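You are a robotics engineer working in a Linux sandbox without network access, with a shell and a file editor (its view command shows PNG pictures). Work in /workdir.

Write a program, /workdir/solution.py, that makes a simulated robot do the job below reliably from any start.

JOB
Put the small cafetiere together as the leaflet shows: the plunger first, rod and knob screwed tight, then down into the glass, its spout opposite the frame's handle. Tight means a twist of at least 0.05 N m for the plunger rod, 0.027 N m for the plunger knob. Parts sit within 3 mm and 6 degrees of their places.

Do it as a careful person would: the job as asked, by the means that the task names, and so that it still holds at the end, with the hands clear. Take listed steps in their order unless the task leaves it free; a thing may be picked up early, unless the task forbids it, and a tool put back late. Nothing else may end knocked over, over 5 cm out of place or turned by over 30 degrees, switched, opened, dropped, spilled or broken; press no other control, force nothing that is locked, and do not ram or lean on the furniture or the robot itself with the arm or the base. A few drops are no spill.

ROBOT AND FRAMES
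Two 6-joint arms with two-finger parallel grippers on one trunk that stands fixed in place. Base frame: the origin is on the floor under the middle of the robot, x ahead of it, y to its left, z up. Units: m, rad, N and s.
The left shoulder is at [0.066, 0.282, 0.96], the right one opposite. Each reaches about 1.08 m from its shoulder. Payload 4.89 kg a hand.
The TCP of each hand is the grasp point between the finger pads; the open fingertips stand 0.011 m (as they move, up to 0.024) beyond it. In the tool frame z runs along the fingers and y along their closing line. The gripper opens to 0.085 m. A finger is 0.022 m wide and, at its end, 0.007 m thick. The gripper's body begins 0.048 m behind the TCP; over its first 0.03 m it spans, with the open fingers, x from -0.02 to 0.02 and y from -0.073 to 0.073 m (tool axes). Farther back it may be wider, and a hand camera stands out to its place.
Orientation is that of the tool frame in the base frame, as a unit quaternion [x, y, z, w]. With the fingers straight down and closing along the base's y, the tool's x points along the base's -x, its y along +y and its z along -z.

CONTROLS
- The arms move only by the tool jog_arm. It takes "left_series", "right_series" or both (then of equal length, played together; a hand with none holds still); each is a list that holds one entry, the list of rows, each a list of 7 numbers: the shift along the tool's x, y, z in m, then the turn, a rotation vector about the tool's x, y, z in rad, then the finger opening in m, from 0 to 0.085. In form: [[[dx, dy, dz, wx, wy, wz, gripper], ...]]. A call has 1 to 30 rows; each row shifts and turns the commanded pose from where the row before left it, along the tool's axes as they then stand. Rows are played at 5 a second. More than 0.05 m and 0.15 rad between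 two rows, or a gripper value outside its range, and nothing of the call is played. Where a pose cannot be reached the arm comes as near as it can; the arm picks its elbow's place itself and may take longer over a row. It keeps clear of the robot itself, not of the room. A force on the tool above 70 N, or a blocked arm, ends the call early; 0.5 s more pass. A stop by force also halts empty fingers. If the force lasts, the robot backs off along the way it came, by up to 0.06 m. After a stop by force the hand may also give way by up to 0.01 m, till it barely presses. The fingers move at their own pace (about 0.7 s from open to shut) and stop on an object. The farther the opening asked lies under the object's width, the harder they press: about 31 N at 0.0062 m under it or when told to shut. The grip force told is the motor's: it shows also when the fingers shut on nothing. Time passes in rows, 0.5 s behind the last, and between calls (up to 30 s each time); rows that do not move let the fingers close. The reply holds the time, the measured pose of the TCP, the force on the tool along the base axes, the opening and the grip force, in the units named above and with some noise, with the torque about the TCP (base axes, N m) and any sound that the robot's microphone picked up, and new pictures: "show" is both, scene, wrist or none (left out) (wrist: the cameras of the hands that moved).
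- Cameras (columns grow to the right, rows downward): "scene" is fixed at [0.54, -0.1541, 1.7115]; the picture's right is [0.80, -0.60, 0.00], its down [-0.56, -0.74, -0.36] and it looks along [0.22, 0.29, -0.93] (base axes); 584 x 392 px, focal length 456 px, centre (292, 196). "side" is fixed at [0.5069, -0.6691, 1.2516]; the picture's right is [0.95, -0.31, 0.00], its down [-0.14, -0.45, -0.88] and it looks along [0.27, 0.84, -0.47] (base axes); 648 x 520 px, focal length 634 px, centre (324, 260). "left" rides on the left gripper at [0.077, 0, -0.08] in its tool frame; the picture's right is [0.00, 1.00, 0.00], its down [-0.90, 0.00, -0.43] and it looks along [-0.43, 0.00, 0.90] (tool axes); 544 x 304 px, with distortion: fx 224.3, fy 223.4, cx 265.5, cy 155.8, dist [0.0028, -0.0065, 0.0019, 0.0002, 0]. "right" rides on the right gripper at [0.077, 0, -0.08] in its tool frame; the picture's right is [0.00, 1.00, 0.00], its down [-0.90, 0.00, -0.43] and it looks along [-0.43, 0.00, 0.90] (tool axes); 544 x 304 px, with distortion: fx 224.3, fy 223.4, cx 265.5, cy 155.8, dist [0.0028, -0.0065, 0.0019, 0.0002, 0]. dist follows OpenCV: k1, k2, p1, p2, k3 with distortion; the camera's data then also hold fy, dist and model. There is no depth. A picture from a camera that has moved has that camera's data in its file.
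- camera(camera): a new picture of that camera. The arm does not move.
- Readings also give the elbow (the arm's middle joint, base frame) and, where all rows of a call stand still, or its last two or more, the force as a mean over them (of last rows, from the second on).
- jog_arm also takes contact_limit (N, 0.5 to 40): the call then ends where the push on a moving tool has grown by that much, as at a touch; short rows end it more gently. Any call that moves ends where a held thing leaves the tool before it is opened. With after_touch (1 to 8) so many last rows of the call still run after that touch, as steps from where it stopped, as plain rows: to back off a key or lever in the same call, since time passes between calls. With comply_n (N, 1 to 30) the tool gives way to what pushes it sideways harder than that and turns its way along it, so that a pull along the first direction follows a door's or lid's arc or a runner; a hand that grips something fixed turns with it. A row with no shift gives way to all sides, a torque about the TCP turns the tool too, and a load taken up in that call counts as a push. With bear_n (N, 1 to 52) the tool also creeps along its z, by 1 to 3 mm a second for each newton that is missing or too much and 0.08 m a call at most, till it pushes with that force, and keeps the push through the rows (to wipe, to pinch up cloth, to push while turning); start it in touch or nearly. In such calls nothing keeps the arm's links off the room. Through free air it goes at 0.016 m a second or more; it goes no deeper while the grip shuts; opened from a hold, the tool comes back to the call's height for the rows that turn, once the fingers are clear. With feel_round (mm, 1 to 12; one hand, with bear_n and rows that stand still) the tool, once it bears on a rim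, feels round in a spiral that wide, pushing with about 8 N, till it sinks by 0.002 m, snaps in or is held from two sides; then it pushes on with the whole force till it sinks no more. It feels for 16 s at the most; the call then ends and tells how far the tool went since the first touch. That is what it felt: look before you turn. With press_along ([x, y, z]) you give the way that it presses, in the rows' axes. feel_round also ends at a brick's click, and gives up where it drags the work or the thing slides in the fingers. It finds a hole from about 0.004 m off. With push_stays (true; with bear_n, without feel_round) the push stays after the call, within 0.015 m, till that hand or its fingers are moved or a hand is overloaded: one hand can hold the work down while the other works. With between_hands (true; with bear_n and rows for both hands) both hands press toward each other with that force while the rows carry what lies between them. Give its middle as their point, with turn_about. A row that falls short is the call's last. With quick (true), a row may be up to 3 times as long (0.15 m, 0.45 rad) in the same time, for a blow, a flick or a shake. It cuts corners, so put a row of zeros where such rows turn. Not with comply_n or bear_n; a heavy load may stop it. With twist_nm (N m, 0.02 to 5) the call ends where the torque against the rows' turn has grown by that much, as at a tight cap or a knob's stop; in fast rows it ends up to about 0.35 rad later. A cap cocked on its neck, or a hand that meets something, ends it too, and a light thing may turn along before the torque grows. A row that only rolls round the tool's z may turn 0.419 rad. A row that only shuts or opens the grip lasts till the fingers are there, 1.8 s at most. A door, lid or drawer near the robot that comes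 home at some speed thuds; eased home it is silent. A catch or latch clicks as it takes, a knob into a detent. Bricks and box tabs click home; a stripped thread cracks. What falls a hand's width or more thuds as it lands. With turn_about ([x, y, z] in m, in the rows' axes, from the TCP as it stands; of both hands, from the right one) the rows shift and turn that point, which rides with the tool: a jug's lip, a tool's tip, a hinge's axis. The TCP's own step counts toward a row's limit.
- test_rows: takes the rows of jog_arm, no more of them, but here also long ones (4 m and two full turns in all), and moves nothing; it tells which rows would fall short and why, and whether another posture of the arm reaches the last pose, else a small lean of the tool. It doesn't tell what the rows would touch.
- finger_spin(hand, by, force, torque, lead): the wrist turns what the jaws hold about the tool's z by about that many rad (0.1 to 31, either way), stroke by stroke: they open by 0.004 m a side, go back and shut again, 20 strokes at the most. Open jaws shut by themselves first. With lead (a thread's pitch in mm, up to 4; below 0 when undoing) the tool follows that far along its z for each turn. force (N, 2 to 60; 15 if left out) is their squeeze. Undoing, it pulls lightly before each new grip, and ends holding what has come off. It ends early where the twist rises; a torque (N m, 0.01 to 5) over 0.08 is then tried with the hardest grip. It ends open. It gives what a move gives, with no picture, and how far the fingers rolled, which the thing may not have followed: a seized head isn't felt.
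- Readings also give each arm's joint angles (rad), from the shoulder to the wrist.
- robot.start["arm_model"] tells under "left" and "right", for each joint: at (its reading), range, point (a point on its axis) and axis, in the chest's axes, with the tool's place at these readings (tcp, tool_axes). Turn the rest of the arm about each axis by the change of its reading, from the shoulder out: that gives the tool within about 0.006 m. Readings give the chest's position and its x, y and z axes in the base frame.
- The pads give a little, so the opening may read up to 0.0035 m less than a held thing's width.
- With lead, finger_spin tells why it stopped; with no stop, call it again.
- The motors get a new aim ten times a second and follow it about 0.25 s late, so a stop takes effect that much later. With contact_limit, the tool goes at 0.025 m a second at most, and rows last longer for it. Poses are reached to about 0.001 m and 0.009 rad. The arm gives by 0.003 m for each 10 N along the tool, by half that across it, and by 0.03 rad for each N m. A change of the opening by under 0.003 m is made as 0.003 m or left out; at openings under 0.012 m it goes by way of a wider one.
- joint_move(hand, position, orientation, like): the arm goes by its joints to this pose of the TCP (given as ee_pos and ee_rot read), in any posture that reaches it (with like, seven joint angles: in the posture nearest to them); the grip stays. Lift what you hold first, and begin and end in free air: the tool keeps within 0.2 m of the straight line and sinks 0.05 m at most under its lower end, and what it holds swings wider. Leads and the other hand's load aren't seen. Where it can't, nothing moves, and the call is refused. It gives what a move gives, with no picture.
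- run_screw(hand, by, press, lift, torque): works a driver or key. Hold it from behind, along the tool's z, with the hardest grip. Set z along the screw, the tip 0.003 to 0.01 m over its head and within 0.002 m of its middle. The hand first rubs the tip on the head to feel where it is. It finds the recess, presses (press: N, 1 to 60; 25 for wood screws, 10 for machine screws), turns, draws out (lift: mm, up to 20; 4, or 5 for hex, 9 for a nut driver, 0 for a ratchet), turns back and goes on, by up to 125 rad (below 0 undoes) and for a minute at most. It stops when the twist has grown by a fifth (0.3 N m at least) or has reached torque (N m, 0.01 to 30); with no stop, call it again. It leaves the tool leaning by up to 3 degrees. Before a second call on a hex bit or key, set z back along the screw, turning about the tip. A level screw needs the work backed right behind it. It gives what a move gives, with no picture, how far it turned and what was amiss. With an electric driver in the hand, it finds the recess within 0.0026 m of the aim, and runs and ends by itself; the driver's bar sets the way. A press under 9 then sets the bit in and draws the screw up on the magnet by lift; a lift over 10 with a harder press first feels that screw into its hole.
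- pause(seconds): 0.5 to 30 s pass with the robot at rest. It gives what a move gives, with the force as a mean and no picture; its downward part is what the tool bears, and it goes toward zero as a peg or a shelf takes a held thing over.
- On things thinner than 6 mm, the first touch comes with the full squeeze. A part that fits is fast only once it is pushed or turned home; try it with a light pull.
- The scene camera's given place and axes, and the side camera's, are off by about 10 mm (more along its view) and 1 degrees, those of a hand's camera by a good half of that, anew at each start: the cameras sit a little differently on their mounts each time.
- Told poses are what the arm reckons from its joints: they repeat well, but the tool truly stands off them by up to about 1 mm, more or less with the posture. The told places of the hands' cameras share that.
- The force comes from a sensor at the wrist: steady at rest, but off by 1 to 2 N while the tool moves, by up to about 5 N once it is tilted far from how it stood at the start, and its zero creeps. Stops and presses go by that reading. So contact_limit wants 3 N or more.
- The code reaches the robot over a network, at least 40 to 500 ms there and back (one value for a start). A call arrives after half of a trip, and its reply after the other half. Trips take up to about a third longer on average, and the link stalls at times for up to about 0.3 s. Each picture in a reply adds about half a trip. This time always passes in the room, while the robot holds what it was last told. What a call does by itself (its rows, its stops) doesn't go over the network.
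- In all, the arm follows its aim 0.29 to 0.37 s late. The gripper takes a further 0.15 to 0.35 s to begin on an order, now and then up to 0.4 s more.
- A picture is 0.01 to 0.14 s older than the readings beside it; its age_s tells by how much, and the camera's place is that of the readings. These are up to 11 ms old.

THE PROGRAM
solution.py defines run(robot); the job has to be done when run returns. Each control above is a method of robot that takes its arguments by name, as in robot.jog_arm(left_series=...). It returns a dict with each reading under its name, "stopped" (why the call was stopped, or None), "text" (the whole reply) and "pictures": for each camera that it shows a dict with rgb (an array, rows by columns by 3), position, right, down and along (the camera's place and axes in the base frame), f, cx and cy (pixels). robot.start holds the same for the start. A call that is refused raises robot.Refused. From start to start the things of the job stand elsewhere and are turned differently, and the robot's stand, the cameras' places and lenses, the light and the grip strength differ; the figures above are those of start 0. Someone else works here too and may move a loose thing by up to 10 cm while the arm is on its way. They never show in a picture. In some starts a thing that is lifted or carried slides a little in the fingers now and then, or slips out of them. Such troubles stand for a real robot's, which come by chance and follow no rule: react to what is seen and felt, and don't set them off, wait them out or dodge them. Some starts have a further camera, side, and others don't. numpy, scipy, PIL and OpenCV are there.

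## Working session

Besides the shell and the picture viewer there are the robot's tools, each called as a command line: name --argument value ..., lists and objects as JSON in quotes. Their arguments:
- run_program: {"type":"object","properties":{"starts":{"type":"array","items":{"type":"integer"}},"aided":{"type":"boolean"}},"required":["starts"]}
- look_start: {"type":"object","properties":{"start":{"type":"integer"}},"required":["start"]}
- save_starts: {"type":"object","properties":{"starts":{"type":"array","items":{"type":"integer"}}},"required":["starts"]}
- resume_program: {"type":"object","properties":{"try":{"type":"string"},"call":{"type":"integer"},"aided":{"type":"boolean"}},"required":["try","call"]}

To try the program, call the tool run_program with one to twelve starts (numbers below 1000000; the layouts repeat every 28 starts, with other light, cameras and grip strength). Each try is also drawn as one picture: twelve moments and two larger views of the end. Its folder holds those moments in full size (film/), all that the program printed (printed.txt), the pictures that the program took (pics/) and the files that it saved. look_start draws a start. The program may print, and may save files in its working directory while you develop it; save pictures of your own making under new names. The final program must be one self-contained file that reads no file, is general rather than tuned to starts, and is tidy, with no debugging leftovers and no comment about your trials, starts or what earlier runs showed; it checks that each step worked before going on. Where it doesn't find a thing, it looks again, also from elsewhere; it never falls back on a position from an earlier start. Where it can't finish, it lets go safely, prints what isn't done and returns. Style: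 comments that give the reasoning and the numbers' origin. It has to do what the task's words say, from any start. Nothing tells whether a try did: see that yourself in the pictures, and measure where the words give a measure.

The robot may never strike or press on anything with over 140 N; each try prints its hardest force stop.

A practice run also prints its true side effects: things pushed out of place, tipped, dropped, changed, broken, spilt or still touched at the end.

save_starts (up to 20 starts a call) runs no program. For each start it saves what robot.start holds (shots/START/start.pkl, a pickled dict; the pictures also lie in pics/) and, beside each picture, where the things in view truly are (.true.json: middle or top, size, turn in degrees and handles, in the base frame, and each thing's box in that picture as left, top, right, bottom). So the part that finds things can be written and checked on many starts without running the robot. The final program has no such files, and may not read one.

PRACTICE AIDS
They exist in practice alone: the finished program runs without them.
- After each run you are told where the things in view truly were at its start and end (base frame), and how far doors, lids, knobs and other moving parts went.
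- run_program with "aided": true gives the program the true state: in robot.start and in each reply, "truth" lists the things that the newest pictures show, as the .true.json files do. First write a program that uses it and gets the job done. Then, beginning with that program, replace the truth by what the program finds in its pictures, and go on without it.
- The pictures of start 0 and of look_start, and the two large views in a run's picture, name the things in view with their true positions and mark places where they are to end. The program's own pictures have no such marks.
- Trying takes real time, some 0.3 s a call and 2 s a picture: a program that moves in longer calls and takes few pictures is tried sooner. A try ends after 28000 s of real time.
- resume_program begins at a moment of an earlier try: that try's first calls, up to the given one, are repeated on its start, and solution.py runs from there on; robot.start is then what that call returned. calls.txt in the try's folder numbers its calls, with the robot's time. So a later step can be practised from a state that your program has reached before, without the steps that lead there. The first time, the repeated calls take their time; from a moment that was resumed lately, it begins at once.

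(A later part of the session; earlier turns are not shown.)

```bash
cd /workdir; cat tools/build.py; echo ------; cat dev/y1.py; echo ------; cat dev/faults.py; echo -----; cat dev/log.py; ls /tmp/bench_* | wc -l
```

```text
import glob,sys
mode=sys.argv[1] if len(sys.argv)>1 else 'dev'
s=''.join(open(f).read() for f in sorted(glob.glob('/workdir/src/[a-y]_*.py')))
if mode=='final': s=''.join(l for l in s.splitlines(True) if not l.rstrip().endswith('#DEV'))
else: s+=open('/workdir/dev/log.py').read()+''.join(open(f).read() for f in sys.argv[2:])
open('/workdir/solution.py','w').write(s); compile(s,'solution.py','exec'); print(mode,s.count('\n'),'lines')
------
# the 'unsure' path on real surveys: last fitted part regarded as unsure; next part regarded as unsure
exec(open('/workdir/tools/off.py').read())
ALL=ORDER+[CROSS,GLASS]
def one(run):
    arms,D=cal(run); out=[]
    ns=[int(re.match(r'\[(\d+)',l)[1]) for l in open(run+'/log.txt') if re.match(r'\[[^]]*\] survey',l)][1:]
    done=set()
    for n in ns:
        if not all(k in D and len(D[k]['pictures'])==2 for k in range(n-3,n+1)): continue
        T=truths([(k,d) for k,d in D.items() if k<=n]); c=np.array(T[CROSS]['centre'])
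        F=[p for p in ORDER if apart(T[p]['centre'],c)<0.006 and T[p]['foot_top_z'][0]>=T[CROSS]['foot_top_z'][0]]
        tt_={p:truth_thing(T[p]) for p in SHAPES}
        if apart(c,tt_[GLASS].foot)<0.01: F.append(CROSS)
        if apart(tt_[FRAME].foot,tt_[GLASS].foot)<0.01: F.append(GLASS)
        if F!=ALL[:len(F)] or not F or len(F) in done: continue
        done.add(len(F))
        views=[[arms[h].view(D[k]) for k in range(n-3,n+1)] for h in arms]
        for fitted,unsure in ((F[:-1],F[-1]),)+(((F,ALL[len(F)]),) if len(F)<9 else ()):
            job=Job.__new__(Job); job.arms=list(arms.values()); job.fitted=list(fitted); job.unsure=unsure; job.bench=b=Bench(); b.bare=1
            if ROD in fitted or unsure==ROD and ROD in F: b.hole=truth_thing(truths([(k,d) for k,d in D.items() if k<=4])[ROD]).foot
            for p in SHAPES:
                if p not in fitted or p==GLASS:
                    t=tt_[p].moved(tt_[p].foot); t.shape=job.shape(p)
                    if p in (GLASS,FRAME): t.bearing=np.radians(T[p]['yaw']+180*(p==GLASS))
                    b.things[p]=t
            cnt=[0]; notes=[]
            def tour(nudge):
                cnt[0]+=1
                if cnt[0]>1: raise Trouble('second tour')
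                return views
            job.tours=1; job.park=lambda a:None; job.tour=tour; job.note=lambda *a:notes.append(a); job.bearings=lambda:None
            job.err=lambda t:f'({apart(t.foot,tt_[t.name].foot)*1e3:.0f})'
            try: job.survey(); ok=job.fitted==F and all(apart(t.foot,tt_[p].foot)<0.008 for p,t in b.things.items())
            except Trouble as e: ok=False
            print(run[5:],n,'IN ' if unsure in F else 'OUT',unsure,'ok' if ok else ('BAD',job.fitted==F,notes),flush=True)
if __name__=='__main__':
    from multiprocessing import Pool
    Pool(2).map(one,R18+R19,1)
------
# control-flow test: oracle perception, random faults
exec(open('/workdir/dev/mock.py').read().split("def one(s)")[0])
ALL=ORDER+[CROSS,GLASS]
def one(code):
    seed,s=divmod(code,1000); rng=np.random.default_rng(code); P=lambda p:rng.random()<p
    d=pickle.load(open(f'shots/{s}/start.pkl' if s<28 else sorted(glob.glob(f'runs/*_start{s}/v000.pkl'))[-1],'rb')); out=[]; B=pickle.load(open(f'/tmp/bench_{s}.pkl','rb'))
    W={n:t.moved(t.foot) for n,t in B.things.items()}; F=[]
    for n,t in W.items(): t.shape=SHAPES[n]
    class M(Mock):
        def jog_arm(m,**k):
            r=Mock.jog_arm(m,**k)
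            for h,a in m.arms.items():
                if a.hold and m.width.get(h) and h+'_series' in k and a.gap<m.width[h] and P(.012):
                    n=a.hold.thing.name; m.width[h]=0; r[h+'_opening']=m.r[h+'_opening']=a.gap; r['stopped']='left the tool'; out.append(f'[drop {n[-6:]}]')
                    p=a.hold.part(m.P[h]); land(n,p,True)
            return r
    def base(n): return W[{CROSS:GLASS,GLASS:FRAME}.get(n,CROSS)]
    def land(n,p,fell=False,turned=0):
        if len(F)<9 and n==ALL[len(F)] and apart(p.foot,base(n).foot)<.006 or n==GLASS and GLASS in F:
            if n not in F: F.append(n)
            if n==GLASS: W[n]=W[n].moved(level(W[FRAME].foot,TABLE+FRAME_FLOOR)).facing(W[n].bearing+turned)
        elif not fell and apart(p.foot,W[n].foot)>.01: W[n]=W[n].moved(level(p.foot,TABLE),UP).twisted(np.r_[np.zeros(5),turned])
        elif fell: job.fellback=n
    rb=M(d); rb.shut=False; rb.step=''
    class BB(Bench):
        def chart(b,sv): b.__dict__.update({k:v for k,v in B.__dict__.items() if k in('front','wall','bare','rack')})
        def mark_strange(b): b.strange=B.strange
        def find(b,name,shape,survey,others,area,lift,carried):
            t=W[name]
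            if name in F and name!=GLASS or name==GLASS and ((GLASS in F)!=(lift>0) or (CROSS in F)!=(shape is FILLED) and P(.5)) or P(.02): return None
            if area is not True and not on_grid(area,t.foot) and getattr(job,'fellback',None)!=name: return None
            return Thing(name,t.foot,t.axis,None,shape)
    class J(Job):
        def note(j,*a):
            if a[0]=='STEP': rb.step=a[1]
            if a[0]=='TROUBLE' and os.environ.get('TB') and os.environ['TB'] in str(a[1]): traceback.print_exc(limit=-5); builtins.print([(x.name,x.told.tcp,x.told.tool[:,2],x.posture(x.told)[:3]) for x in j.arms],{n:(t.foot,t.axis) for n,t in j.things.items()}); pickle.dump((j.bench.__dict__,[x.told for x in j.arms]),open('/tmp/fault.pkl','wb')); raise KeyError
            if a[0]=='TROUBLE': out.append(f'!{rb.step[-14:]}: {str(a[1])[:44]}')
        def err(j,t): return 0
        def extra(j,t): return False
        def inhand(j,a): pass
        def sits(j,n,things,views):
            things[{CROSS:GLASS,GLASS:GLASS}.get(n,CROSS)]
            return n in F and not P(.15)
        def held(j,a): pass
        def bearings(j): pass
        def look_round(j,*a): pass
        def measure(j,name,views,spread):
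            if P(.03) or apart(j.things[name].foot,W[name].foot)>.02: raise Trouble(f'{name} not there')
        def peck(j,arm,heading,meeting,depth,spacing=0.001,threaded=False):
            if P(.03): raise Trouble('no go')
            return Job.peck(j,arm,heading,meeting,depth,spacing)
        def grasp(j,arm,hold,heading,grip):
            rb.width[arm.name]=grip.width; rb.shut=False; return Job.grasp(j,arm,hold,heading,grip)
        def release(j,arm):
            R=arm.pose.tool@arm.hold.origin.tool.T; land(arm.hold.thing.name,arm.hold.part(arm.pose),False,np.arctan2(R[1,0],R[0,0])); return Job.release(j,arm)
    globals().update(calibrate=lambda v:None,with_handle=lambda f,v:f.facing(W[FRAME].bearing),mark=lambda g,v:(W[g.name].bearing,1),handle_bearing=lambda *a:W[FRAME].bearing,
        spout_bearing=lambda g,v:W[GLASS].bearing if in_front(v,g,W[GLASS].bearing) else None)
    job=J(rb); job.bench=BB(); job.planner=Planner(job.arms,job.bench); rb.arms={a.name:a for a in job.arms}
    Arm.press=lambda *a:None; J.sink=lambda j,a,f:Job.sink(j,a,f)+.004
    import builtins; globals()['print']=lambda *a,**k:None
    try: left=job.work(); job.let_go(); [job.park(a) for a in job.arms]; res='ok' if not left and F==ALL and abs(wrap(W[GLASS].bearing-W[FRAME].bearing-np.pi))<.1 else f'FAIL {left[:1]} {len(F)} {len(job.fitted)} {wrap(W[GLASS].bearing-W[FRAME].bearing-np.pi):.2f}'
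    except Exception: res='CRASH '+traceback.format_exc()[-500:]
    builtins.print(code,res,len(out),*([f'UNREACH{rb.bad}',rb.where] if rb.bad else []),*(out[-7:] if res!='ok' else []),flush=True)
if __name__=='__main__':
    from multiprocessing import Pool
    a,b=map(int,sys.argv[1:3])
    Pool(2).map(one,[int(x) for x in sys.argv[3:]] or [1000*k+s for k in range(a,b) for s in {int(f[11:-4])%28:int(f[11:-4]) for f in sorted(glob.glob('/tmp/bench_*.pkl'),key=lambda f:int(f[11:-4]))}.values()],1)
-----

# ---- development only: log every call, keep every reply with pictures
import pickle, time, sys, traceback
class Spy:
    def __init__(s, robot):
        s.r = robot; s.start = robot.start; s.Refused = robot.Refused; s.n = 0; s.f = open('log.txt', 'w'); s.t = 0; s.T0 = time.time(); s.truth = {}
        s.keep(robot.start)
    def keep(s, r):
        s.t = r.get('time', s.t)
        for t in r.get('truth') or []: s.truth[t['name']] = t
        if r.get('pictures'):
            d = dict(r); d['pictures'] = {k: v for k, v in r['pictures'].items() if k in ('left', 'right')}
            pickle.dump(d, open(f'v{s.n:03d}.pkl', 'wb'))
    def note(s, *a):
        print(f'[{s.n} t{s.t:.0f} w{time.time()-s.T0:.0f}]', *a, file=s.f, flush=True)
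    def __getattr__(s, name):
        def call(**k):
            s.n += 1
            r = getattr(s.r, name)(**k); s.keep(r)
            hs = [h for h in ('left', 'right') if h + '_series' in k]
            opts = {a: b for a, b in k.items() if 'series' not in a}
            s.note('   ', name, opts, *[f"{h[0]} n{len(k.get(h+'_series',[[]])[0])} p{r[h+'_ee_pos']} F{r[h+'_contact_force']} Tz{r[h+'_wrist_torque'][2]} op{r[h+'_opening']} g{r[h+'_grasp_force']:.0f} q7 {r[h+'_joint angles'][6]}" for h in hs], (r.get('stopped') or '')[:260], *[x for x in r.get('text', '').splitlines() if any(w in x for w in ('sound', 'thud', 'crack', 'click', 'heard'))][:2])
            return r
        return call
def _err(self, t):
    T = self.robot.truth.get(t.name)
    if not T: return None
    c = np.array(T['centre'][:2], float)
    if t.name == FRAME: c -= 0.023 * np.array([np.cos(np.radians(T['yaw'])), np.sin(np.radians(T['yaw']))])
    return (np.r_[t.foot[:2] - c, t.foot[2] - T['foot_top_z'][0]] * 1e3).round(1)
Job.err = _err
def _note(self, *a):
    self.robot.note(*a)
    if a[0] == 'TROUBLE':
        self.troubles = getattr(self, 'troubles', 0) + 1
        if self.troubles > 7: raise KeyError('too many troubles')
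Job.note = _note
def _extra(self, text):
    if not hasattr(self, 'rng'): self.rng = np.random.default_rng(int(self.robot.start['pictures']['left']['rgb'].sum()))
    return EXTRA and (text == 'end' or text.startswith('set the glass') or self.rng.random() < 0.2)
EXTRA = False
Job.extra = _extra
def _inhand(self, arm):
    v = View(arm.picture, arm); t = arm.hold.part(arm.pose); x, y, z = v.tool.T; touch = v.tcp + z * (fingertip(v.opening) - 0.005); o = np.zeros(3)
    fr = np.array([np.r_[0.003 * x, o], np.r_[0.003 * z, o], np.r_[0.0003 * y, o], 0.08 * np.r_[np.cross(y, t.foot - touch), y], 0.01 * np.r_[np.cross(x, t.foot - touch), x]])
    g = fit(t, [v], fr)
    self.note('   inhand', t.name, round(g.support, 2), ((g.foot - t.foot) * 1e3).round(1), round(np.cross(t.axis, g.axis) @ y, 3), 'err', self.err(t), 'tilt', self.robot.truth.get(t.name, {}).get('tilt'), 'op', arm.opening)
Job.inhand = _inhand
def _held(self, arm):
    arm.view(); self.note('held err', self.err(arm.hold.part(arm.pose))); self.inhand(arm)
Job.held = _held
def _bearings(self):
    T = self.robot.truth
    self.note('   bearings', *[f"{n[10:]} {np.degrees(self.things[n].bearing) % 360:.1f} true {(T.get(n, {}).get('yaw', np.nan) + 180 * (n == GLASS)) % 360} {self.err(self.things[n])}" for n in (GLASS, FRAME)])
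Job.bearings = _bearings
_read = Arm.read
def _rd(self, reply):
    _read(self, reply)
    if hasattr(self, 'told') and not reply.get('stopped'):
        a = rotvec(self.told.tool.T @ self.pose.tool); d = self.pose.tcp - self.told.tcp
        if np.linalg.norm(a) > 0.012 or np.hypot(*d[:2]) > 0.003: self.robot.note('      drift', (d * 1e3).round(1), a.round(3))
Arm.read = _rd
_run = run
def run(robot):
    spy = Spy(robot)
    try: _run(spy)
    except Exception:
        spy.note(traceback.format_exc()); print('CRASH', traceback.format_exc().splitlines()[-1])
70
```

```bash
cd /workdir; cat src/c_scene.py
```

```text
# ---------------------------------------------------------------- the bench

CELL = 0.0025
GRID = np.stack(np.meshgrid(np.arange(0.45, 1.2, CELL), np.arange(-0.6, 0.85, CELL), [0.0], indexing="ij"), -1)[:, :, 0]
AHEAD = (GRID[..., 0] > 0.62) & (GRID[..., 0] < 1.0) & (np.abs(GRID[..., 1] - 0.1) < 0.45)   # surely bench


def on_grid(image, points):
    """Values of a map of the bench under points in the room."""
    cells = np.round((points[..., :2] - GRID[0, 0, :2]) / CELL).astype(int).clip(0, np.array(image.shape) - 1)
    return image[cells[..., 0], cells[..., 1]]


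def distance_from(point):
    """For each cell the distance to the point, as seen from above."""
    return np.hypot(GRID[..., 0] - point[0], GRID[..., 1] - point[1])


def distance_to(mask):
    """For each cell the distance to the mask; inside it the depth, as a negative number."""
    return CELL * (ndimage.distance_transform_edt(~mask) - ndimage.distance_transform_edt(mask))


def largest(mask):
    labels, count = ndimage.label(mask)
    return labels == 1 + np.argmax(np.bincount(labels.ravel(), minlength=count + 2)[1:])


def in_box(places, angle):
    """0 to 1: do these places (x + iy) lie on a board of the rack's size, 0.24 by 0.15, that is turned by the angle?"""
    along = places * np.exp(-1j * angle)
    return np.clip(0.5 + np.minimum(0.12 - np.abs(along.real), 0.075 - np.abs(along.imag)) / CELL, 0, 1).astype(np.float32)


def tint(view, points):
    """Brightness, warmth (red over blue) and green at these points, as logarithms relative to the
    bench in the same picture: that takes out each camera's exposure and colour cast."""
    basis = np.array([[1 / 3, 1, -0.5], [1 / 3, 0, 1], [1 / 3, -1, -0.5]])
    if view.bench is None:
        bench = view.colours((GRID + UP * TABLE)[AHEAD][::23])
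        bench = bench if np.isfinite(bench).any() else view.rgb.reshape(-1, 3)
        view.bench = np.nanmedian(np.log(bench + 8) @ basis, axis=0)
    return np.log(view.colours(points) + 8) @ basis - view.bench


class Survey:
    """Several views of the bench, laid onto level planes: what lies at a plane's height
    falls on the same spot in all of them, and everything else is smeared out."""

    def __init__(self, views):
        self.views = views
        self.field = functools.lru_cache(maxsize=None)(self.edge_field)

    def edge_field(self, z):
        """Per cell a complex number: the edge's strength, and twice the angle of its normal."""
        total = seen = 0
        for view in self.views:
            pixels = view.project(GRID + UP * z)
            gx, gy, slope, free = (view.sample(a, pixels) for a in (view.gx, view.gy, view.slope, view.free))
            rate = (np.gradient(pixels, axis=0) + 1j * np.gradient(pixels, axis=1)).astype(np.complex64)
            angle = ((gx * rate[..., :1] + gy * rate[..., 1:]) ** 2).sum(axis=-1)
            clear = np.maximum(slope - 1.5 * view.noise, 0)
            total = total + free * clear / (clear + 1.5 * view.noise) * angle / (np.abs(angle) + 1e-9)
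            seen = seen + free
        return total / np.maximum(seen, 2)

    def posts(self):
        """Per cell: how well a thin upright line shows there, between 0.04 and 0.135 over the bench."""
        total = seen = 0
        for view in self.views:
            low, high = (view.project(GRID + UP * (TABLE + z)) for z in (0.04, 0.135))
            normals = unit(high - low + 1e-9)[..., ::-1] * (1, -1)
            for pixels in np.linspace(low, high, 7):
                free = view.sample(view.free, pixels)
                total, seen = total + free * view.edge_strength(pixels, normals)[0], seen + free
        return cv2.GaussianBlur(total / np.maximum(seen, 14), (0, 0), 1)

    def match(self, thing):
        """Per cell: how well the outline of a thing at the origin, as seen from above, shows if it is moved there."""
        if thing.name == ROD:              # from above it is little more than a dot
            return self.posts
        axes = tipped(thing.axis)
        points, tangents = (a @ axes.T for a in thing.shape.outline(UP @ axes, CELL))
        cells, layers = np.round((thing.foot + points)[:, :2] / CELL).astype(int), np.round((thing.foot + points)[:, 2] / 0.005)
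        normals, reach, score = -np.exp(2j * np.arctan2(tangents[:, 1], tangents[:, 0])), np.abs(cells).max(), 0
        for layer in np.unique(layers):
            kernel = np.zeros((2 * reach + 1,) * 2, np.complex64)
            np.add.at(kernel, tuple(cells[layers == layer].T + reach), normals[layers == layer])
            score += sum(cv2.filter2D(part(self.field(0.005 * layer)), -1, part(kernel)) for part in (np.real, np.imag))
        return cv2.GaussianBlur(score, (0, 0), 0.6) / len(points)

    def front_edge(self):
        """Where the bench begins: the x of the longest straight edge that runs across in front."""
        rows, columns = np.arange(10, 140)[:, None], np.arange(100, 400)       # x to 0.8, y from -0.35 to 0.4
        edges = self.field(TABLE).real
        score = [edges[rows + np.round(slant * (columns - 250)).astype(int), columns].mean(axis=1)
                 for slant in np.linspace(-0.06, 0.06, 25)]
        return GRID[rows[np.max(score, axis=0).argmax(), 0], 0, 0]


def surface(thing, views):
    """How the thing's top looks: brightness, warmth and green (see tint), and how strongly the colour changes
    four and six times round the axis, as the spokes of cross plate and spiral plate make it do."""
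    shape, a = thing.shape, np.linspace(0, 2 * np.pi, 48, endpoint=False)
    r = shape.radius * np.linspace(0.4, 0.75, 4)[:, None]
    upper = shape.profile[len(shape.profile) - 1 - shape.profile[::-1, 0].argmax():][::-1]
    points = thing.world(np.stack([r * np.cos(a), r * np.sin(a), np.interp(r, *upper.T) + 0 * a], -1))
    looks, power = [], 0
    for view in views:
        colours = tint(view, points)
        if np.isfinite(colours).all():
            looks.append(np.median(colours, axis=(0, 1)))
            # Squared, the waves of real spokes add up over the views, light or dark; those of highlights do not.
            waves = np.fft.rfft(colours.mean(axis=0), axis=0) ** 2
            power = power + waves.sum(axis=1) / (np.abs(waves[2:]).sum() + 1e-9)
    return (*np.median(looks, axis=0), *(np.abs(power[[n, 2 * n]]).sum() / np.abs(power[2:]).sum() for n in (4, 6))) if looks else None


def mark(thing, views):
    """The bearing of the frame's black handle, or of the glass's red scale, which runs down
    from its spout; and how much darker or redder than the rest of the circle it is."""
    if thing.name == FRAME:
        line, channel, most = [(50, 82), (58, 82), (66, 81), (74, 74), (76, 62), (75, 50), (74, 38)], 0, 1.0
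    else:
        line, channel, most = [(34.3, z) for z in range(44, 110, 6)], 2, 0.15
    (r, z), a = np.array(line).T[..., None] / 1000, np.radians(np.arange(360))
    points = thing.world(np.stack([r * np.cos(a), r * np.sin(a), z + 0 * a], -1))
    total = count = 1e-9
    for view in views:
        signs = -tint(view, points)[..., channel]
        # A view counts by how far apart it shows neighbouring bearings, across the mark.
        pixels = view.project(points)
        along, round_it = unit(np.gradient(pixels, axis=0) + 1e-9), np.roll(pixels, 1, axis=1) - pixels
        weights = np.abs(along[..., 0] * round_it[..., 1] - along[..., 1] * round_it[..., 0]) * np.isfinite(signs)
        if weights.any():
            total = total + (weights * np.nan_to_num(signs - np.nanmedian(signs)).clip(-most, most)).sum(axis=0)
            count = count + weights.sum(axis=0)
    round_it = total / (count + 0.2 * np.mean(count)) + np.zeros(360)
    round_it = ndimage.gaussian_filter1d(round_it - np.median(round_it), 2, mode="wrap")
    peak, near = round_it.argmax(), np.arange(-15, 16)
    weights = np.maximum(round_it[(peak + near) % 360] - 0.55 * round_it[peak], 1e-9)
    return np.radians(peak + near @ weights / weights.sum()), round_it[peak] / most


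def with_handle(frame, views):
    """Fit the frame with its handle, both where that was thought to be and where it looks darkest."""
    bearings = [mark(frame, views)[0], *([frame.bearing] if frame.handled else [])]
    fits = [locate(frame.facing(b + d), views, 0.003) for b in bearings for d in (-0.06, 0, 0.06)]
    return max(fits, key=lambda t: t.support)


def under_lid(glass, view):
    """The view, less what the lid and the knob on this glass hide."""
    skin = glass.shape.skin()
    return view.without(glass.world(skin[skin[:, 2] >= LID])) if glass.shape is FILLED else view


def in_front(view, thing, bearing):
    """Is the camera close in front of this side of the thing? From farther round than
    35 degrees, the glass's scale merges with its silhouette and seems to lie elsewhere."""
    ahead, beside = (turn(-UP * bearing) @ (view.eye - thing.foot))[:2]
    return 0.07 < ahead < 0.16 and abs(beside) < 0.7 * ahead


def spout_bearing(glass, view):
    """The spout's bearing, if the view has it in front. A shift of 0.6 mm would pass for
    a degree, so the glass is fitted in this very view, which cancels the camera's error."""
    glass = fit(glass, [view])
    bearing, clear = mark(glass, [under_lid(glass, view)])
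    return bearing if clear > 0.3 and in_front(view, glass, bearing) else None


def handle_bearing(frame, glass, view):
    """The bearing of the handle round the glass that stands in the frame, if the view shows it clearly."""
    glass = fit(glass, [view])
    frame, views = frame.moved(level(glass.foot, TABLE)), [under_lid(glass, view)]
    freedom = np.diag([0.0005, 0.0005, 0, 0, 0, 0.1])          # the glass has little play in there
    frame = max((fit(frame.facing(frame.bearing + d), views, freedom) for d in (-0.06, 0, 0.06)), key=lambda t: t.support)
    darkest, clear = mark(frame, views)
    return frame.bearing if clear > 0.45 and abs(wrap(darkest - frame.bearing)) < 0.15 else None


def likeness(thing, views):
    """0 to 1: does what lies there look like this part? Outlines alone cannot tell the
    discs apart, nor the two lids. Each limit lies midway between the looks it parts."""
    if thing.shape is not SHAPES[thing.name]:
        margin = 9.0                       # what has been put together is told by its outline
    elif thing.name == FRAME:
        margin = (mark(thing, views)[1] - 0.4) / 0.04
    elif thing.name == GLASS:              # its scale may show only edge-on, but it also tinges the bench green by 0.03
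        floor = surface(Thing(FINE, thing.foot), views)
        margin = (mark(thing, views)[1] + (8 * floor[2] if floor else 0) - 0.2) / 0.04
    elif (look := surface(thing, views)) is None:
        margin = -1.0
    else:
        bright, warm, green, four, six = look
        # Steel in a shadow is as dark as the black parts, but warmer, so the two are added.
        light, gold = (bright + warm + 0.18) / 0.06, (green - 0.12) / 0.03
        cross, steel = (four - 0.28) / 0.04, max(light, (six - 0.32) / 0.04)
        # On the bare bench the rod would hardly stand, and there the sides of glass and frame look like it.
        margin = {CROSS: min(cross, -gold), FINE: gold, COARSE: -steel - (cross > 0), SPIRAL: min(steel, -gold, -cross),
                  ROD: 9 if thing.foot[2] > TABLE else 1, STRAINER: -light, DOME: min(light, -gold),
                  KNOB: -light - 3.5}[thing.name]
        if thing.name == KNOB:
            margin = min(margin, (0.3 - locate(Thing(KNOB, thing.foot, shape=BURR), views, 0.012).support) / 0.03)
    return float(1 / (1 + np.exp(-np.clip(margin, -9, 9))))


class Bench:
    """What stands where: the job's parts, the rack, the side wall, and whatever else is not bare bench."""

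    def __init__(self):
        self.things, self.pegs = {}, []
        self.front = self.wall = self.bare = self.rack = self.strange = None
        self.hole = None                   # where the rod stood, once it has been taken from there

    def chart(self, survey):
        """Map the bare bench, its edges and the wooden rack."""
        plain, wood, seen = (np.zeros(GRID.shape[:2]) for _ in range(3))
        for view in survey.views:
            bright, warm, _ = np.moveaxis(tint(view, GRID + UP * TABLE), -1, 0)
            slope = view.sample(cv2.blur(view.slope, (3, 3)), view.project(GRID + UP * TABLE))
            plain += (np.abs(warm) < 0.14) & (bright > -0.7) & (bright < 0.35) & (slope < 3 * view.noise + 1)
            bright, warm, _ = np.moveaxis(tint(view, GRID + UP * BOARD), -1, 0)
            wood += (warm > 0.22) & (bright > -0.2)            # it has about 0.5, half of that where overexposed
            seen += np.isfinite(warm)
        self.front = survey.front_edge()
        on_bench = GRID[..., 0] > self.front
        # A shadow or a tall thing covers a spot in some views only, so two plain sightings prove it bare.
        self.bare = largest(ndimage.binary_opening((plain >= np.clip(seen / 2, 1, 2)) & on_bench, iterations=2))
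        self.wall = np.percentile([GRID[0, row.nonzero()[0][-1], 1] for row in self.bare if row.any()], 75)
        # The rack is the rectangle of its size that holds the most wood.
        wood = wood / np.maximum(seen, 1) * (on_bench & ndimage.binary_dilation(AHEAD, iterations=30))
        line = CELL * np.arange(-58, 59)
        boxes = [in_box(line[:, None] + 1j * line, angle) for angle in np.radians(np.arange(0, 180, 1.5))]
        held = np.array([cv2.filter2D(wood.astype(np.float32), -1, box, borderType=cv2.BORDER_CONSTANT) for box in boxes])
        box, *cell = np.unravel_index(held.argmax(), held.shape)
        self.rack = distance_to(in_box((GRID - GRID[tuple(cell)])[..., :2] @ (1, 1j), np.radians(1.5 * box)) > 0.5)

    def usual_lies(self, name, shape, lift):
        """How a part stands on the bench and on the rack, each with the cells where it may."""
        heights = np.where(self.rack < 0, PEGS if name in DISCS else BOARD, TABLE)
        if name == ROD:
            heights[self.rack < 0 if self.hole is None else distance_from(self.hole) < 0.006] = HOLE
        return [(Thing(name, UP * (z + lift), shape=shape), heights == z) for z in np.unique(heights)]

    def odd_lies(self, name, tilt):
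        """The same for a part that has fallen or leans; from one bearing to the next its outline moves by 8 mm."""
        shape = SHAPES[name]
        size = max(shape.radius, shape.height / 2) * (tilt > 0)
        grounds = [(TABLE, self.rack > -size), (BOARD, self.rack < size), (PEGS, self.rack < 0)][:2 + (name in DISCS)]
        for bearing in np.linspace(0, 2 * np.pi, 1 + int(2 * np.pi * np.sin(tilt) * size / 0.008), endpoint=False):
            axis = turn(UP * bearing) @ (np.sin(tilt), 0, np.cos(tilt))
            thing = Thing(name, -axis * shape.height / 2, axis)
            for ground, cells in grounds:
                yield thing.moved(thing.foot + UP * (ground - thing.bottom)), cells

    @staticmethod
    def likeliest(lies, survey, allowed, count):
        """Fit a part at so many of the places where one of these lies shows best."""
        things, score, which = [], np.zeros(allowed.shape), np.zeros(allowed.shape, int)
        for thing, cells in lies:
            own = survey.match(thing) * (cells & allowed)
            score, which = np.maximum(score, own), np.where(own > score, len(things), which)
            things.append(thing)
        peaks = np.argwhere((score == ndimage.maximum_filter(score, 13)) & (score > 0.02))
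        for cell in sorted(map(tuple, peaks), key=lambda cell: -score[cell])[:count]:
            thing = things[which[cell]]
            yield locate(thing.moved(thing.foot + GRID[cell]), survey.views, 0.006)

    def find(self, name, shape, survey, others, area, lift, carried):
        """The part as it lies within this area of the map, lift over the bench, or None.
        Odd lies are tried if it was being carried, or does not show clearly in its usual one."""
        # Parts lie on the rack or amid bare bench, which rules out the leaflets' drawings of them.
        allowed = (self.rack < 0) | ((distance_to(self.bare) < 0.05) & (GRID[..., 0] > self.front))
        if shape is SHAPES[GLASS]:             # the bench shows through it
            allowed = (distance_to(self.bare) < 0.015) & (self.rack > 0)
        allowed &= area
        for other in others:                   # a fallen disc may lie half over another
            allowed &= distance_from(other.foot) > max(other.shape.radius, shape.radius) / (2 if carried else 1)
        # The parts get a merit of 0.23 and more, bare bench of up to 0.14.
        fits = [(0.18, None), *((t.support * likeness(t, survey.views), t)
                              for t in self.likeliest(self.usual_lies(name, shape, lift), survey, allowed, 8))]
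        if shape is SHAPES[name] and (carried or max(merit for merit, _ in fits) < 0.4):
            for tilt in TILTS.get(name, ()):
                # A fallen part has other lights and shadows; its freedom alone gains a fit about 0.03.
                fits += [(t.support * likeness(t, survey.views) ** (0.3 if carried else 1) - 0.03, t)
                         for t in self.likeliest(self.odd_lies(name, tilt), survey, allowed, 3) if tilt == 0 or t.lean > 0.07]
        outside = distance_to(allowed)         # a fit may have slid off onto another part
        return max(((merit, t) for merit, t in fits if not t or on_grid(outside, t.foot) < 0.005), key=lambda pair: pair[0])[1]

    def columns(self, ignore=()):
        return [c for name, thing in self.things.items() if name not in ignore for c in thing.columns()] + self.pegs

    def mark_strange(self):
        """All that covers the bench and is no part of the job is strange, and is kept clear of."""
        known = self.rack < 0.02
        for x, y, radius, top in self.columns():
            known |= distance_from((x, y)) < radius + 0.025 + 0.3 * (top - TABLE)
        strange = ~self.bare & ~known & (GRID[..., 0] > self.front + 0.03)
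        self.strange = distance_to(ndimage.binary_opening(strange, iterations=3))

    def clearance(self, points, ignore=()):
        """How far the nearest obstacle is from each point. Heights are known better
        than places, so the room above a thing counts double, that above the rack fivefold."""
        z = points[:, 2]
        strange = on_grid(self.strange, points)
        # A strange thing is taken to be 0.05 high at its edge and to rise twice as fast as it
        # widens, up to 0.28: that covers the mill's parts and the leaning leaflets.
        room = np.maximum(strange, (z - TABLE - np.minimum(0.05 - 2 * np.minimum(strange, 0), 0.28)) / 2)
        room = np.minimum(room, self.wall - points[:, 1])
        room = np.minimum(room, np.maximum(on_grid(self.rack, points), 5 * (z - BOARD)))
        room = np.minimum(room, np.where(z < TABLE, z - TABLE, np.inf))
        for x, y, radius, top in self.columns(ignore):
            room = np.minimum(room, np.maximum(np.hypot(points[:, 0] - x, points[:, 1] - y) - radius, 2 * (z - top)))
        return room
```

```bash
cd /workdir; export OMP_NUM_THREADS=1; time timeout 550 python dev/faults.py 0 1 2>&1 | tail -32
```

```text
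140 ok 4
141 ok 10
145 ok 5
146 ok 10
149 ok 5
101 ok 2
46 ok 7
104 ok 5
97 ok 6
108 ok 0
105 ok 8
27 ok 8
144 ok 2
98 ok 8
142 ok 4
143 ok 9
147 ok 6
148 ok 2
150 ok 4
151 ok 5
124 ok 7
127 ok 9
72 ok 8
131 ok 5
78 ok 4
79 ok 9
109 ok 8
110 ok 3
real	2m48.638s
user	5m20.176s
sys	0m5.337s
```

```bash
cd /workdir; cat tools/off.py; cat src/e_plan.py
```

```text
"""offline helpers: load the sources and saved replies"""
import glob,pickle,sys,time
import numpy as np
from PIL import Image
for f in sorted(glob.glob('/workdir/src/[a-y]_*.py')): exec(compile(open(f).read(),f,'exec'))
np.set_printoptions(precision=2,suppress=True,linewidth=200)
class FakeRobot:
    def __init__(s,d): s.start=d
def load(run):
    """-> arms, [(call number, reply)]"""
    D=[(int(f[-7:-4]),pickle.load(open(f,'rb'))) for f in sorted(glob.glob(run+'/v*.pkl'))]
    return {h:Arm(FakeRobot(D[0][1]),h) for h in('left','right')},D
def truths(D):
    T={}
    for _,d in D: T.update({t['name']:t for t in d.get('truth',[])})
    return T
def truth_thing(t):
    c=np.array(t['centre'],float)
    if t['name']==FRAME: c[:2]-=0.023*np.array([np.cos(np.radians(t['yaw'])),np.sin(np.radians(t['yaw']))])*FRAMEOFF
    return Thing(t['name'],[c[0],c[1],t['foot_top_z'][0]])
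FRAMEOFF=1
def crop(v,t,half=0.05,size=260,draw=True):
    c=v.project(t.world([0,0,t.shape.profile[:,1].mean()])); d=(t.foot-v.eye)@v.axes[:,2]; r=max(half,t.shape.height*.5)/d*224*1.15
    s=size/(2*r); M=np.array([[s,0,size/2-s*c[0]],[0,s,size/2-s*c[1]]])
    g=(255*(v.rgb/255)**.75)*(0.6+0.4*v.free[...,None])
    im=cv2.warpAffine(g,M,(size,size),flags=cv2.INTER_CUBIC).clip(0,255).astype(np.uint8)
    if draw:
        for p in v.outline(t)[1]:
            q=(M[:,:2]@p+M[:,2]); cv2.circle(im,(int(q[0]*8),int(q[1]*8)),6,(255,0,255),-1,cv2.LINE_AA,3)
    return im
def sheet(ims,cols,out='/workdir/view/a.png'):
    ims=list(ims); ims+= [ims[0]*0]*(-len(ims)%cols)
    Image.fromarray(np.vstack([np.hstack(ims[i:i+cols]) for i in range(0,len(ims),cols)])).save(out)
def cal(run):
    arms,D=load(run)
    for h,a in arms.items():
        calibrate([a.view(d) for n,d in D if 1<=n<=4])
    return arms,dict(D)
def vw(arms,d):
    h=[k for k in d['pictures']][0]; return arms[h].view(d)
def tt(d,name,shape=None):
    t=[t for t in d['truth'] if t['name']==name][0]; T=truth_thing(t)
    if shape: T.shape=shape
    return T
import re
ORDER=[FINE,COARSE,SPIRAL,ROD,STRAINER,DOME,KNOB]
def looks(run,names=None):
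    """(name, fitted list, view, reply) of each look of a run"""
    arms,D=cal(run); out=[]
    for l in open(run+'/log.txt'):
        m=re.match(r'\[(\d+) .*?\] look (.*) moved',l)
        if m and int(m[1]) in D and (not names or m[2] in names):
            d=D[int(m[1])]; T={t['name']:t for t in truths([(n,x) for n,x in D.items() if n<=int(m[1])]).values()}
            c=np.array(T[CROSS]['centre'])
            fitted=[n for n in ORDER if apart(T[n]['centre'],c)<0.006 and T[n]['foot_top_z'][0]-T[CROSS]['foot_top_z'][0]<SEATS[n]+0.008]
            out.append(dict(n=int(m[1]),name=m[2],fitted=fitted,view=vw(arms,d),T=T,run=run))
    return out
def stack(fitted): return functools.reduce(lambda s,p:s.carrying(SHAPES[p],SEATS[p]),fitted,SHAPES[CROSS])
def thing(L):
    t=truth_thing(L['T'][L['name']])
    if L['name']==CROSS: t.shape=stack(L['fitted'])
    if L['name']==GLASS and apart(L['T'][CROSS]['centre'],t.foot)<0.01: t.shape=FILLED
    return t
R18=[f'runs/018_start{s}' for s in (28,29,32,33,37,41,42,45,46,48,49,52)]
def some(names,runs=R18): return [L for r in runs for L in looks(r,names)]
def zoom(v,point,half,size=300,things=(),pts=None):
    c=v.project(np.array(point)); d=(point-v.eye)@v.axes[:,2]; r=half/d*224; s=size/(2*r)
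    M=np.array([[s,0,size/2-s*c[0]],[0,s,size/2-s*c[1]]])
    im=cv2.warpAffine((255*(v.rgb/255)**.75)*(0.6+0.4*v.free[...,None]),M,(size,size),flags=cv2.INTER_CUBIC).clip(0,255).astype(np.uint8)
    P=[v.outline(t)[1] for t in things]+([v.project(pts)] if pts is not None else [])
    for p in (np.vstack(P) if P else []):
        q=(p-c)*s+size/2; cv2.circle(im,(int(q[0]*8),int(q[1]*8)),8,(255,0,255),-1,cv2.LINE_AA,3)
    return im
def rebuild(run,upto,fitted=()):
    """Job with the bench of the run's first survey and the true places at call upto"""
    arms,D=cal(run); job=Job.__new__(Job); job.arms=list(arms.values()); job.fitted=list(fitted); pass
    sv=Survey([arms[h].view(D[n]) for h in arms for n in (1,2,3,4)]); job.bench=b=Bench(); b.chart(sv); job.planner=Planner(job.arms,b)
    for k in (4,upto):
        T=truths([(n,d) for n,d in D.items() if n<=k]); b.things={}
        for n in SHAPES:
            if n in fitted and k>4: continue
            t=truth_thing(T[n]); t.shape=job.shape(n) if k>4 else SHAPES[n]
            if n in (GLASS,FRAME): t.bearing=np.radians(T[n]['yaw']+180*(n==GLASS))
            b.things[n]=t
        if k==4: b.mark_strange()
    return job,sv
def plan_map(job,sv,size=2):
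    b=job.bench; im=np.zeros(GRID.shape[:2]+(3,),np.uint8)+90; im[b.bare]=(200,200,200); im[b.rack<0]=(200,160,90); im[b.strange<0]=(200,60,60)
    im=cv2.resize(im,None,fx=size,fy=size,interpolation=cv2.INTER_NEAREST)
    px=lambda x,y:(int((y-GRID[0,0,1])/CELL*size),int((x-GRID[0,0,0])/CELL*size))
    for n,t in b.things.items():
        for x,y,r,top in t.columns(): cv2.circle(im,px(x,y),int(r/CELL*size),(0,0,200),1)
    for a in job.arms:
        for r in (0.87,0.97): cv2.circle(im,px(*a.base[:2]),int(r/CELL*size),(0,150,0),1)
    im=im[::-1,::-1].copy()
    for n,t in b.things.items():
        p=px(*t.foot[:2]); cv2.putText(im,n.split()[-1][:5] if n not in(CROSS,FINE,COARSE,SPIRAL) else n[:5],(im.shape[1]-p[0]-15,im.shape[0]-p[1]),0,0.4,(0,0,0),1)
    return im
R19=[f'runs/019_start{s}' for s in (58,59,63,64,66,67,68,71,72,75,78,79)]


# ---------------------------------------------------------------- grips and ways

class Grip:
    """How a part is taken (mm). low: the fingers' lowest corner over its foot. width: what the
    opening then reads. wide: the opening on the way there. pitches: the leans of the hand that
    may be used, best first. deep: how far up the pads it lies, where not at their very end."""

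    def __init__(self, low, width, wide, pitches, deep=0):
        self.low, self.width, self.wide, self.deep = np.array([low, width, wide, deep]) / 1000
        self.pitches = pitches
        self.shut = max(self.width - 0.007, 0.0) if self.width > 0.03 else 0.0   # 6.2 mm under: full force

    def hold(self, thing, pitch):
        axis = UP @ tool_axes(0, pitch)
        # A pitched pad is lowest at one corner, so the part goes near that corner.
        corner = 0.0 if self.deep else 0.011 * np.sign(pitch)
        touch = np.array([np.clip(0.03 * pitch, -0.007, 0.007) * (not self.deep), 0, fingertip(self.width) - self.deep])
        # The fingertips stay just over what the part lies on, also on its downhill side.
        ground = (BOARD + 0.001 if thing.bottom > BOARD - 0.004 else TABLE + 0.0006) + 0.012 * thing.lean
        low = max(self.low, ground - thing.foot[2]) + (touch[0] - corner) * axis[0]
        return Hold(thing, touch - low * axis, axis, min(thing.shape.height - self.low, 0.03))


LEANS = (0, -0.3, 0.3, -0.55, 0.55, -0.75, 0.75, -0.95, 0.9)     # a pitched hand reaches farther
DISC = Grip(-4, 58.8, 69, (0, -0.2, 0.2, -0.4, 0.4, 0.6))
GRIPS = {
    FINE: DISC, COARSE: DISC, SPIRAL: DISC,
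    ROD: Grip(102, 6, 30, (0, 0.18, -0.18, 0.35, -0.35, 0.55)),
    # With a pitch of 0.55 the rod passes the palm, and the lid can be led all the way down.
    STRAINER: Grip(17.5, 18.7, 40, (0.55, 0.7, *LEANS[:4], *LEANS[-2:])),
    DOME: Grip(15.5, 22.3, 42, (0.55, 0.7, *LEANS[:4], *LEANS[-2:])),
    KNOB: Grip(3, 24, 42, LEANS),
    # From above the pads would meet the lid; from the side they take the glass under it and over the frame.
    GLASS: Grip(103, 67, 85, (0.95, -0.95, 0.8, -0.8, 1.15), deep=13),
    FRAME: Grip(76, 75, 85, LEANS),
}
# Grips on the standing plunger. The rod's thin shaft slips in the pads at 0.05 N m, its socket holds 0.08.
SOCKET = Grip(23, 12.7, 28, (0.68, 0.6))
BY_SHAFT = Grip(120, 6, 30, LEANS)
BY_KNOB = Grip(161, 24, 42, LEANS)
HEADINGS = np.radians(np.arange(0, 360, 15))


class Planner:
    """Chooses hands, grips and ways that are within reach and clear of everything."""

    def __init__(self, arms, bench):
        self.arms, self.bench = arms, bench
        self.tried = []                    # the grips (part, arm, heading) of this step; a retry prefers others

    def room(self, arm, pose, opening, ignore=(), load=None):
        """The least clearance of hand, arm and load at this pose; below zero where out of reach."""
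        reached, _, _, links = arm.posture(pose)
        other = next(a for a in self.arms if a is not arm)     # it waits at its rest; two wrists need 0.2 between them
        if not reached or min(apart(link, other.rest.tcp) for link in links) < 0.2:
            return -1.0
        hand = gripper_points(round(opening, 3))
        # The hand's body and its camera are known only to about 6 mm; the arm's links are 0.12 thick.
        points = pose.world(hand) - UP * 0.006 * (hand[:, 2:] < -0.04)
        if load:
            points = np.vstack([points, pose.world(load.skin())])
        return min(self.bench.clearance(points, ignore).min(), self.bench.clearance(links - 0.04 * UP).min() - 0.06)

    def above(self, pose, height, load=None):
        """The pose, raised until hand and load are over this height."""
        points = np.vstack([gripper_points(0.03), *([load.skin()] if load else [])])
        return pose.shifted(UP * max(height - pose.world(points)[:, 2].min(), 0))

    def aloft(self, pose, load=None):
        """The pose, raised over every part, so that it is safe even if one has been moved."""
        tops = [t.top for name, t in self.bench.things.items() if not load or name != load.thing.name]
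        return self.above(pose, max(tops) + 0.015, load)

    def costs(self, arm, hold, grip, place, ignore, swing=0.0, load=None):
        """For each heading, how awkward it is to have the part at this place (inf: impossible).
        swing is how far the hand must be able to turn clockwise from there."""
        costs = np.full(len(HEADINGS), np.inf)
        for i, heading in enumerate(HEADINGS):
            pose = hold.pose(place.foot, heading, place.axis)
            if arm.reaches(self.aloft(pose, load).shifted(0.005 * UP)):
                room = self.room(arm, pose, grip.wide, ignore)
                if room > 0.004:
                    costs[i] = 0.03 / min(room, 0.03) + 0.1 * abs(arm.posture(pose)[2])
        turns = int(np.ceil(swing / HEADINGS[1]))
        return np.max([np.roll(costs, k) for k in range(turns + 1)], axis=0)

    def transfer(self, thing, grip, target, onto=None, swing=0.0):
        """The best arm, hold and two headings to take the thing and bring it to the target.
        If the target has a bearing, the thing is turned as near to it as the arm allows. None if there are none."""
        best, least = None, np.inf
        for arm, (rank, pitch) in itertools.product(self.arms, enumerate(grip.pitches)):
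            if 0.5 * rank + 2 > least:
                continue
            hold = grip.hold(thing, pitch)
            take = self.costs(arm, hold, grip, thing, [thing.name], swing if target is thing else 0, hold)
            put = take if target is thing else self.costs(arm, hold, grip, target, [thing.name, onto], swing, hold)
            change = HEADINGS - HEADINGS[:, None]
            if target is not thing and target.bearing is not None:
                miss = np.maximum(np.abs(wrap(thing.bearing + change - target.bearing)) - HEADINGS[1] / 2, 0)
                extra = 6 * (miss > 0) + 12 * miss
                put = np.max([put, np.roll(put, 1), np.roll(put, -1)], axis=0)     # room to trim the heading
                if apart(thing.foot, target.foot) < 0.01:          # turned on the spot, through all the headings between
                    for (i, j), angle in np.ndenumerate(wrap(change)):
                        between = np.linspace(0, angle, len(HEADINGS)) / HEADINGS[1]
                        extra[i, j] += take[(i + between.round().astype(int)) % len(HEADINGS)].max()
            else:
                extra = 0.1 * np.abs(wrap(change))
            if thing.bearing is not None:      # no finger is to come within 30 degrees of the handle, better none of the spout
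                take = np.where(np.abs(np.sin(HEADINGS - thing.bearing)) > 0.87, take + (np.inf if thing.handled else 12), take)
            for name, used, heading in self.tried:
                take = take + (name == thing.name and used is arm) * (np.abs(wrap(HEADINGS - heading)) < 0.5)
            total = take[:, None] + put + extra + 0.5 * rank + 0.5 * apart(arm.told.tcp, thing.foot)
            for i, j in zip(*np.unravel_index(np.argsort(total, axis=None)[:40], total.shape)):
                ends = hold.pose(thing.foot, HEADINGS[i], thing.axis), hold.pose(target.foot, HEADINGS[j], target.axis)
                if total[i, j] < least and self.way(arm, *ends, hold) and self.way(arm, arm.told, ends[0]):
                    best, least = (arm, hold, HEADINGS[i], HEADINGS[j]), total[i, j]
        return best

    def way(self, arm, start, goal, load=None):
        """Poses that lead the hand straight up, across over all the parts, and down to the goal; None if none do."""
        first, last = self.aloft(start, load), self.aloft(goal, load)
        while not arm.reaches(first) and first.tcp[2] > start.tcp[2]:
            first = first.shifted(-0.005 * UP)
        ignore = [load.thing.name] if load else []
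        for back in (0, 0.1, 0.2):         # nearer to the robot there is room to turn the hand
            drawn = [p.shifted(back * unit(level(arm.base - p.tcp, 0)) + 0.01 * UP) for p in (first, last) if back]
            way = [first, *drawn, last]
            if all(self.room(arm, pose, max(arm.gap, 0.04), ignore, load) > 0.004
                   for a, b in zip(way, way[1:]) for pose in arm.line(a, b)):
                return [*way, goal]
        return None

    def route(self, arm, goal):
        """The way from where the hand is, less the poses that would not move it."""
        if not (way := self.way(arm, arm.told, goal, arm.hold)):
            raise Trouble(f"the {arm.name} hand has no clear way")
        return [pose for pose, before in zip(way, [arm.told, *way])
                if np.linalg.norm(pose.tcp - before.tcp) + np.abs(pose.tool - before.tool).sum() > 1e-3]

    def viewpoint(self, arm, pose, thing):
        """The pose near this one, and as high, from which the camera sees most of the thing."""
        view = arm.preview()
        seen = thing.moved(view.tcp + view.tool @ ((thing.foot - pose.tcp) @ pose.tool), view.tool @ (thing.axis @ pose.tool))
        ahead = unit(np.cross(pose.tool[:, 1], UP))
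        shifts = [a * ahead + b * np.cross(UP, ahead) for a in np.arange(-0.21, 0.061, 0.03) for b in (0, -0.05, 0.05, -0.1, 0.1)]
        shares = np.array([view.share(seen, view.tool @ (shift @ pose.tool)) for shift in shifts])
        merits = shares + 0.5 * (shares > 0.4) - 3 * np.linalg.norm(shifts, axis=1)
        ignore = [arm.hold.thing.name] if arm.hold else []
        for i in np.argsort(merits)[::-1]:
            spot = pose.shifted(shifts[i])
            passes = spot, self.aloft(spot, arm.hold), pose.shifted(shifts[i] / 2)
            if all(self.room(arm, p, arm.gap, ignore, arm.hold) > 0.012 for p in passes) and self.way(arm, arm.told, spot, arm.hold):
                return spot
        return pose

    def free_spots(self, thing):
        """Up to 20 places for the thing, ever farther apart, with room all round and within reach; the best first."""
        spots = GRID[::4, ::4].reshape(-1, 3) + UP * TABLE
        spots = np.vstack([level(thing.foot, TABLE), spots[(spots[:, 0] < 0.95) & (np.abs(spots[:, 1]) < 0.5)]])
        size = 0.085 if thing.name == FRAME else max(thing.shape.radius, 0.03)
        near, far = np.sort([np.hypot(*(spots - arm.base).T[:2]) for arm in self.arms], axis=0)
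        low, high = (self.bench.clearance(spots + UP * z, [thing.name]) for z in (0.001, 0.07))
        inside = spots[:, 0] - self.bench.front
        # An upright hand reaches 0.87 from its shoulder's axis at the knob's height, a pitched one 0.97.
        merit = np.minimum(low - size, 0.04) + 0.5 * np.minimum(high, 0.13) + 0.5 * np.minimum(inside, 0.1) - (near > 0.86)
        if thing.name == CROSS:                # both hands work on it, and leaving it where it is saves a move
            merit -= 0.5 * np.maximum(far - 0.86, 0) + (far > 0.96)
            merit[0] += 0.025 * (thing.foot[2] < TABLE + 0.001)
        else:
            merit -= 0.5 * np.linalg.norm(spots - spots[0], axis=1)
        merit[np.minimum(low, inside - 0.005) < size + 0.018] = -np.inf
        best = []
        while len(best) < 20 and np.isfinite(merit.max()):
            best.append(spots[merit.argmax()])
            merit[np.linalg.norm(spots - best[-1], axis=1) < 0.03 + 0.004 * len(best)] = -np.inf
        return best
```

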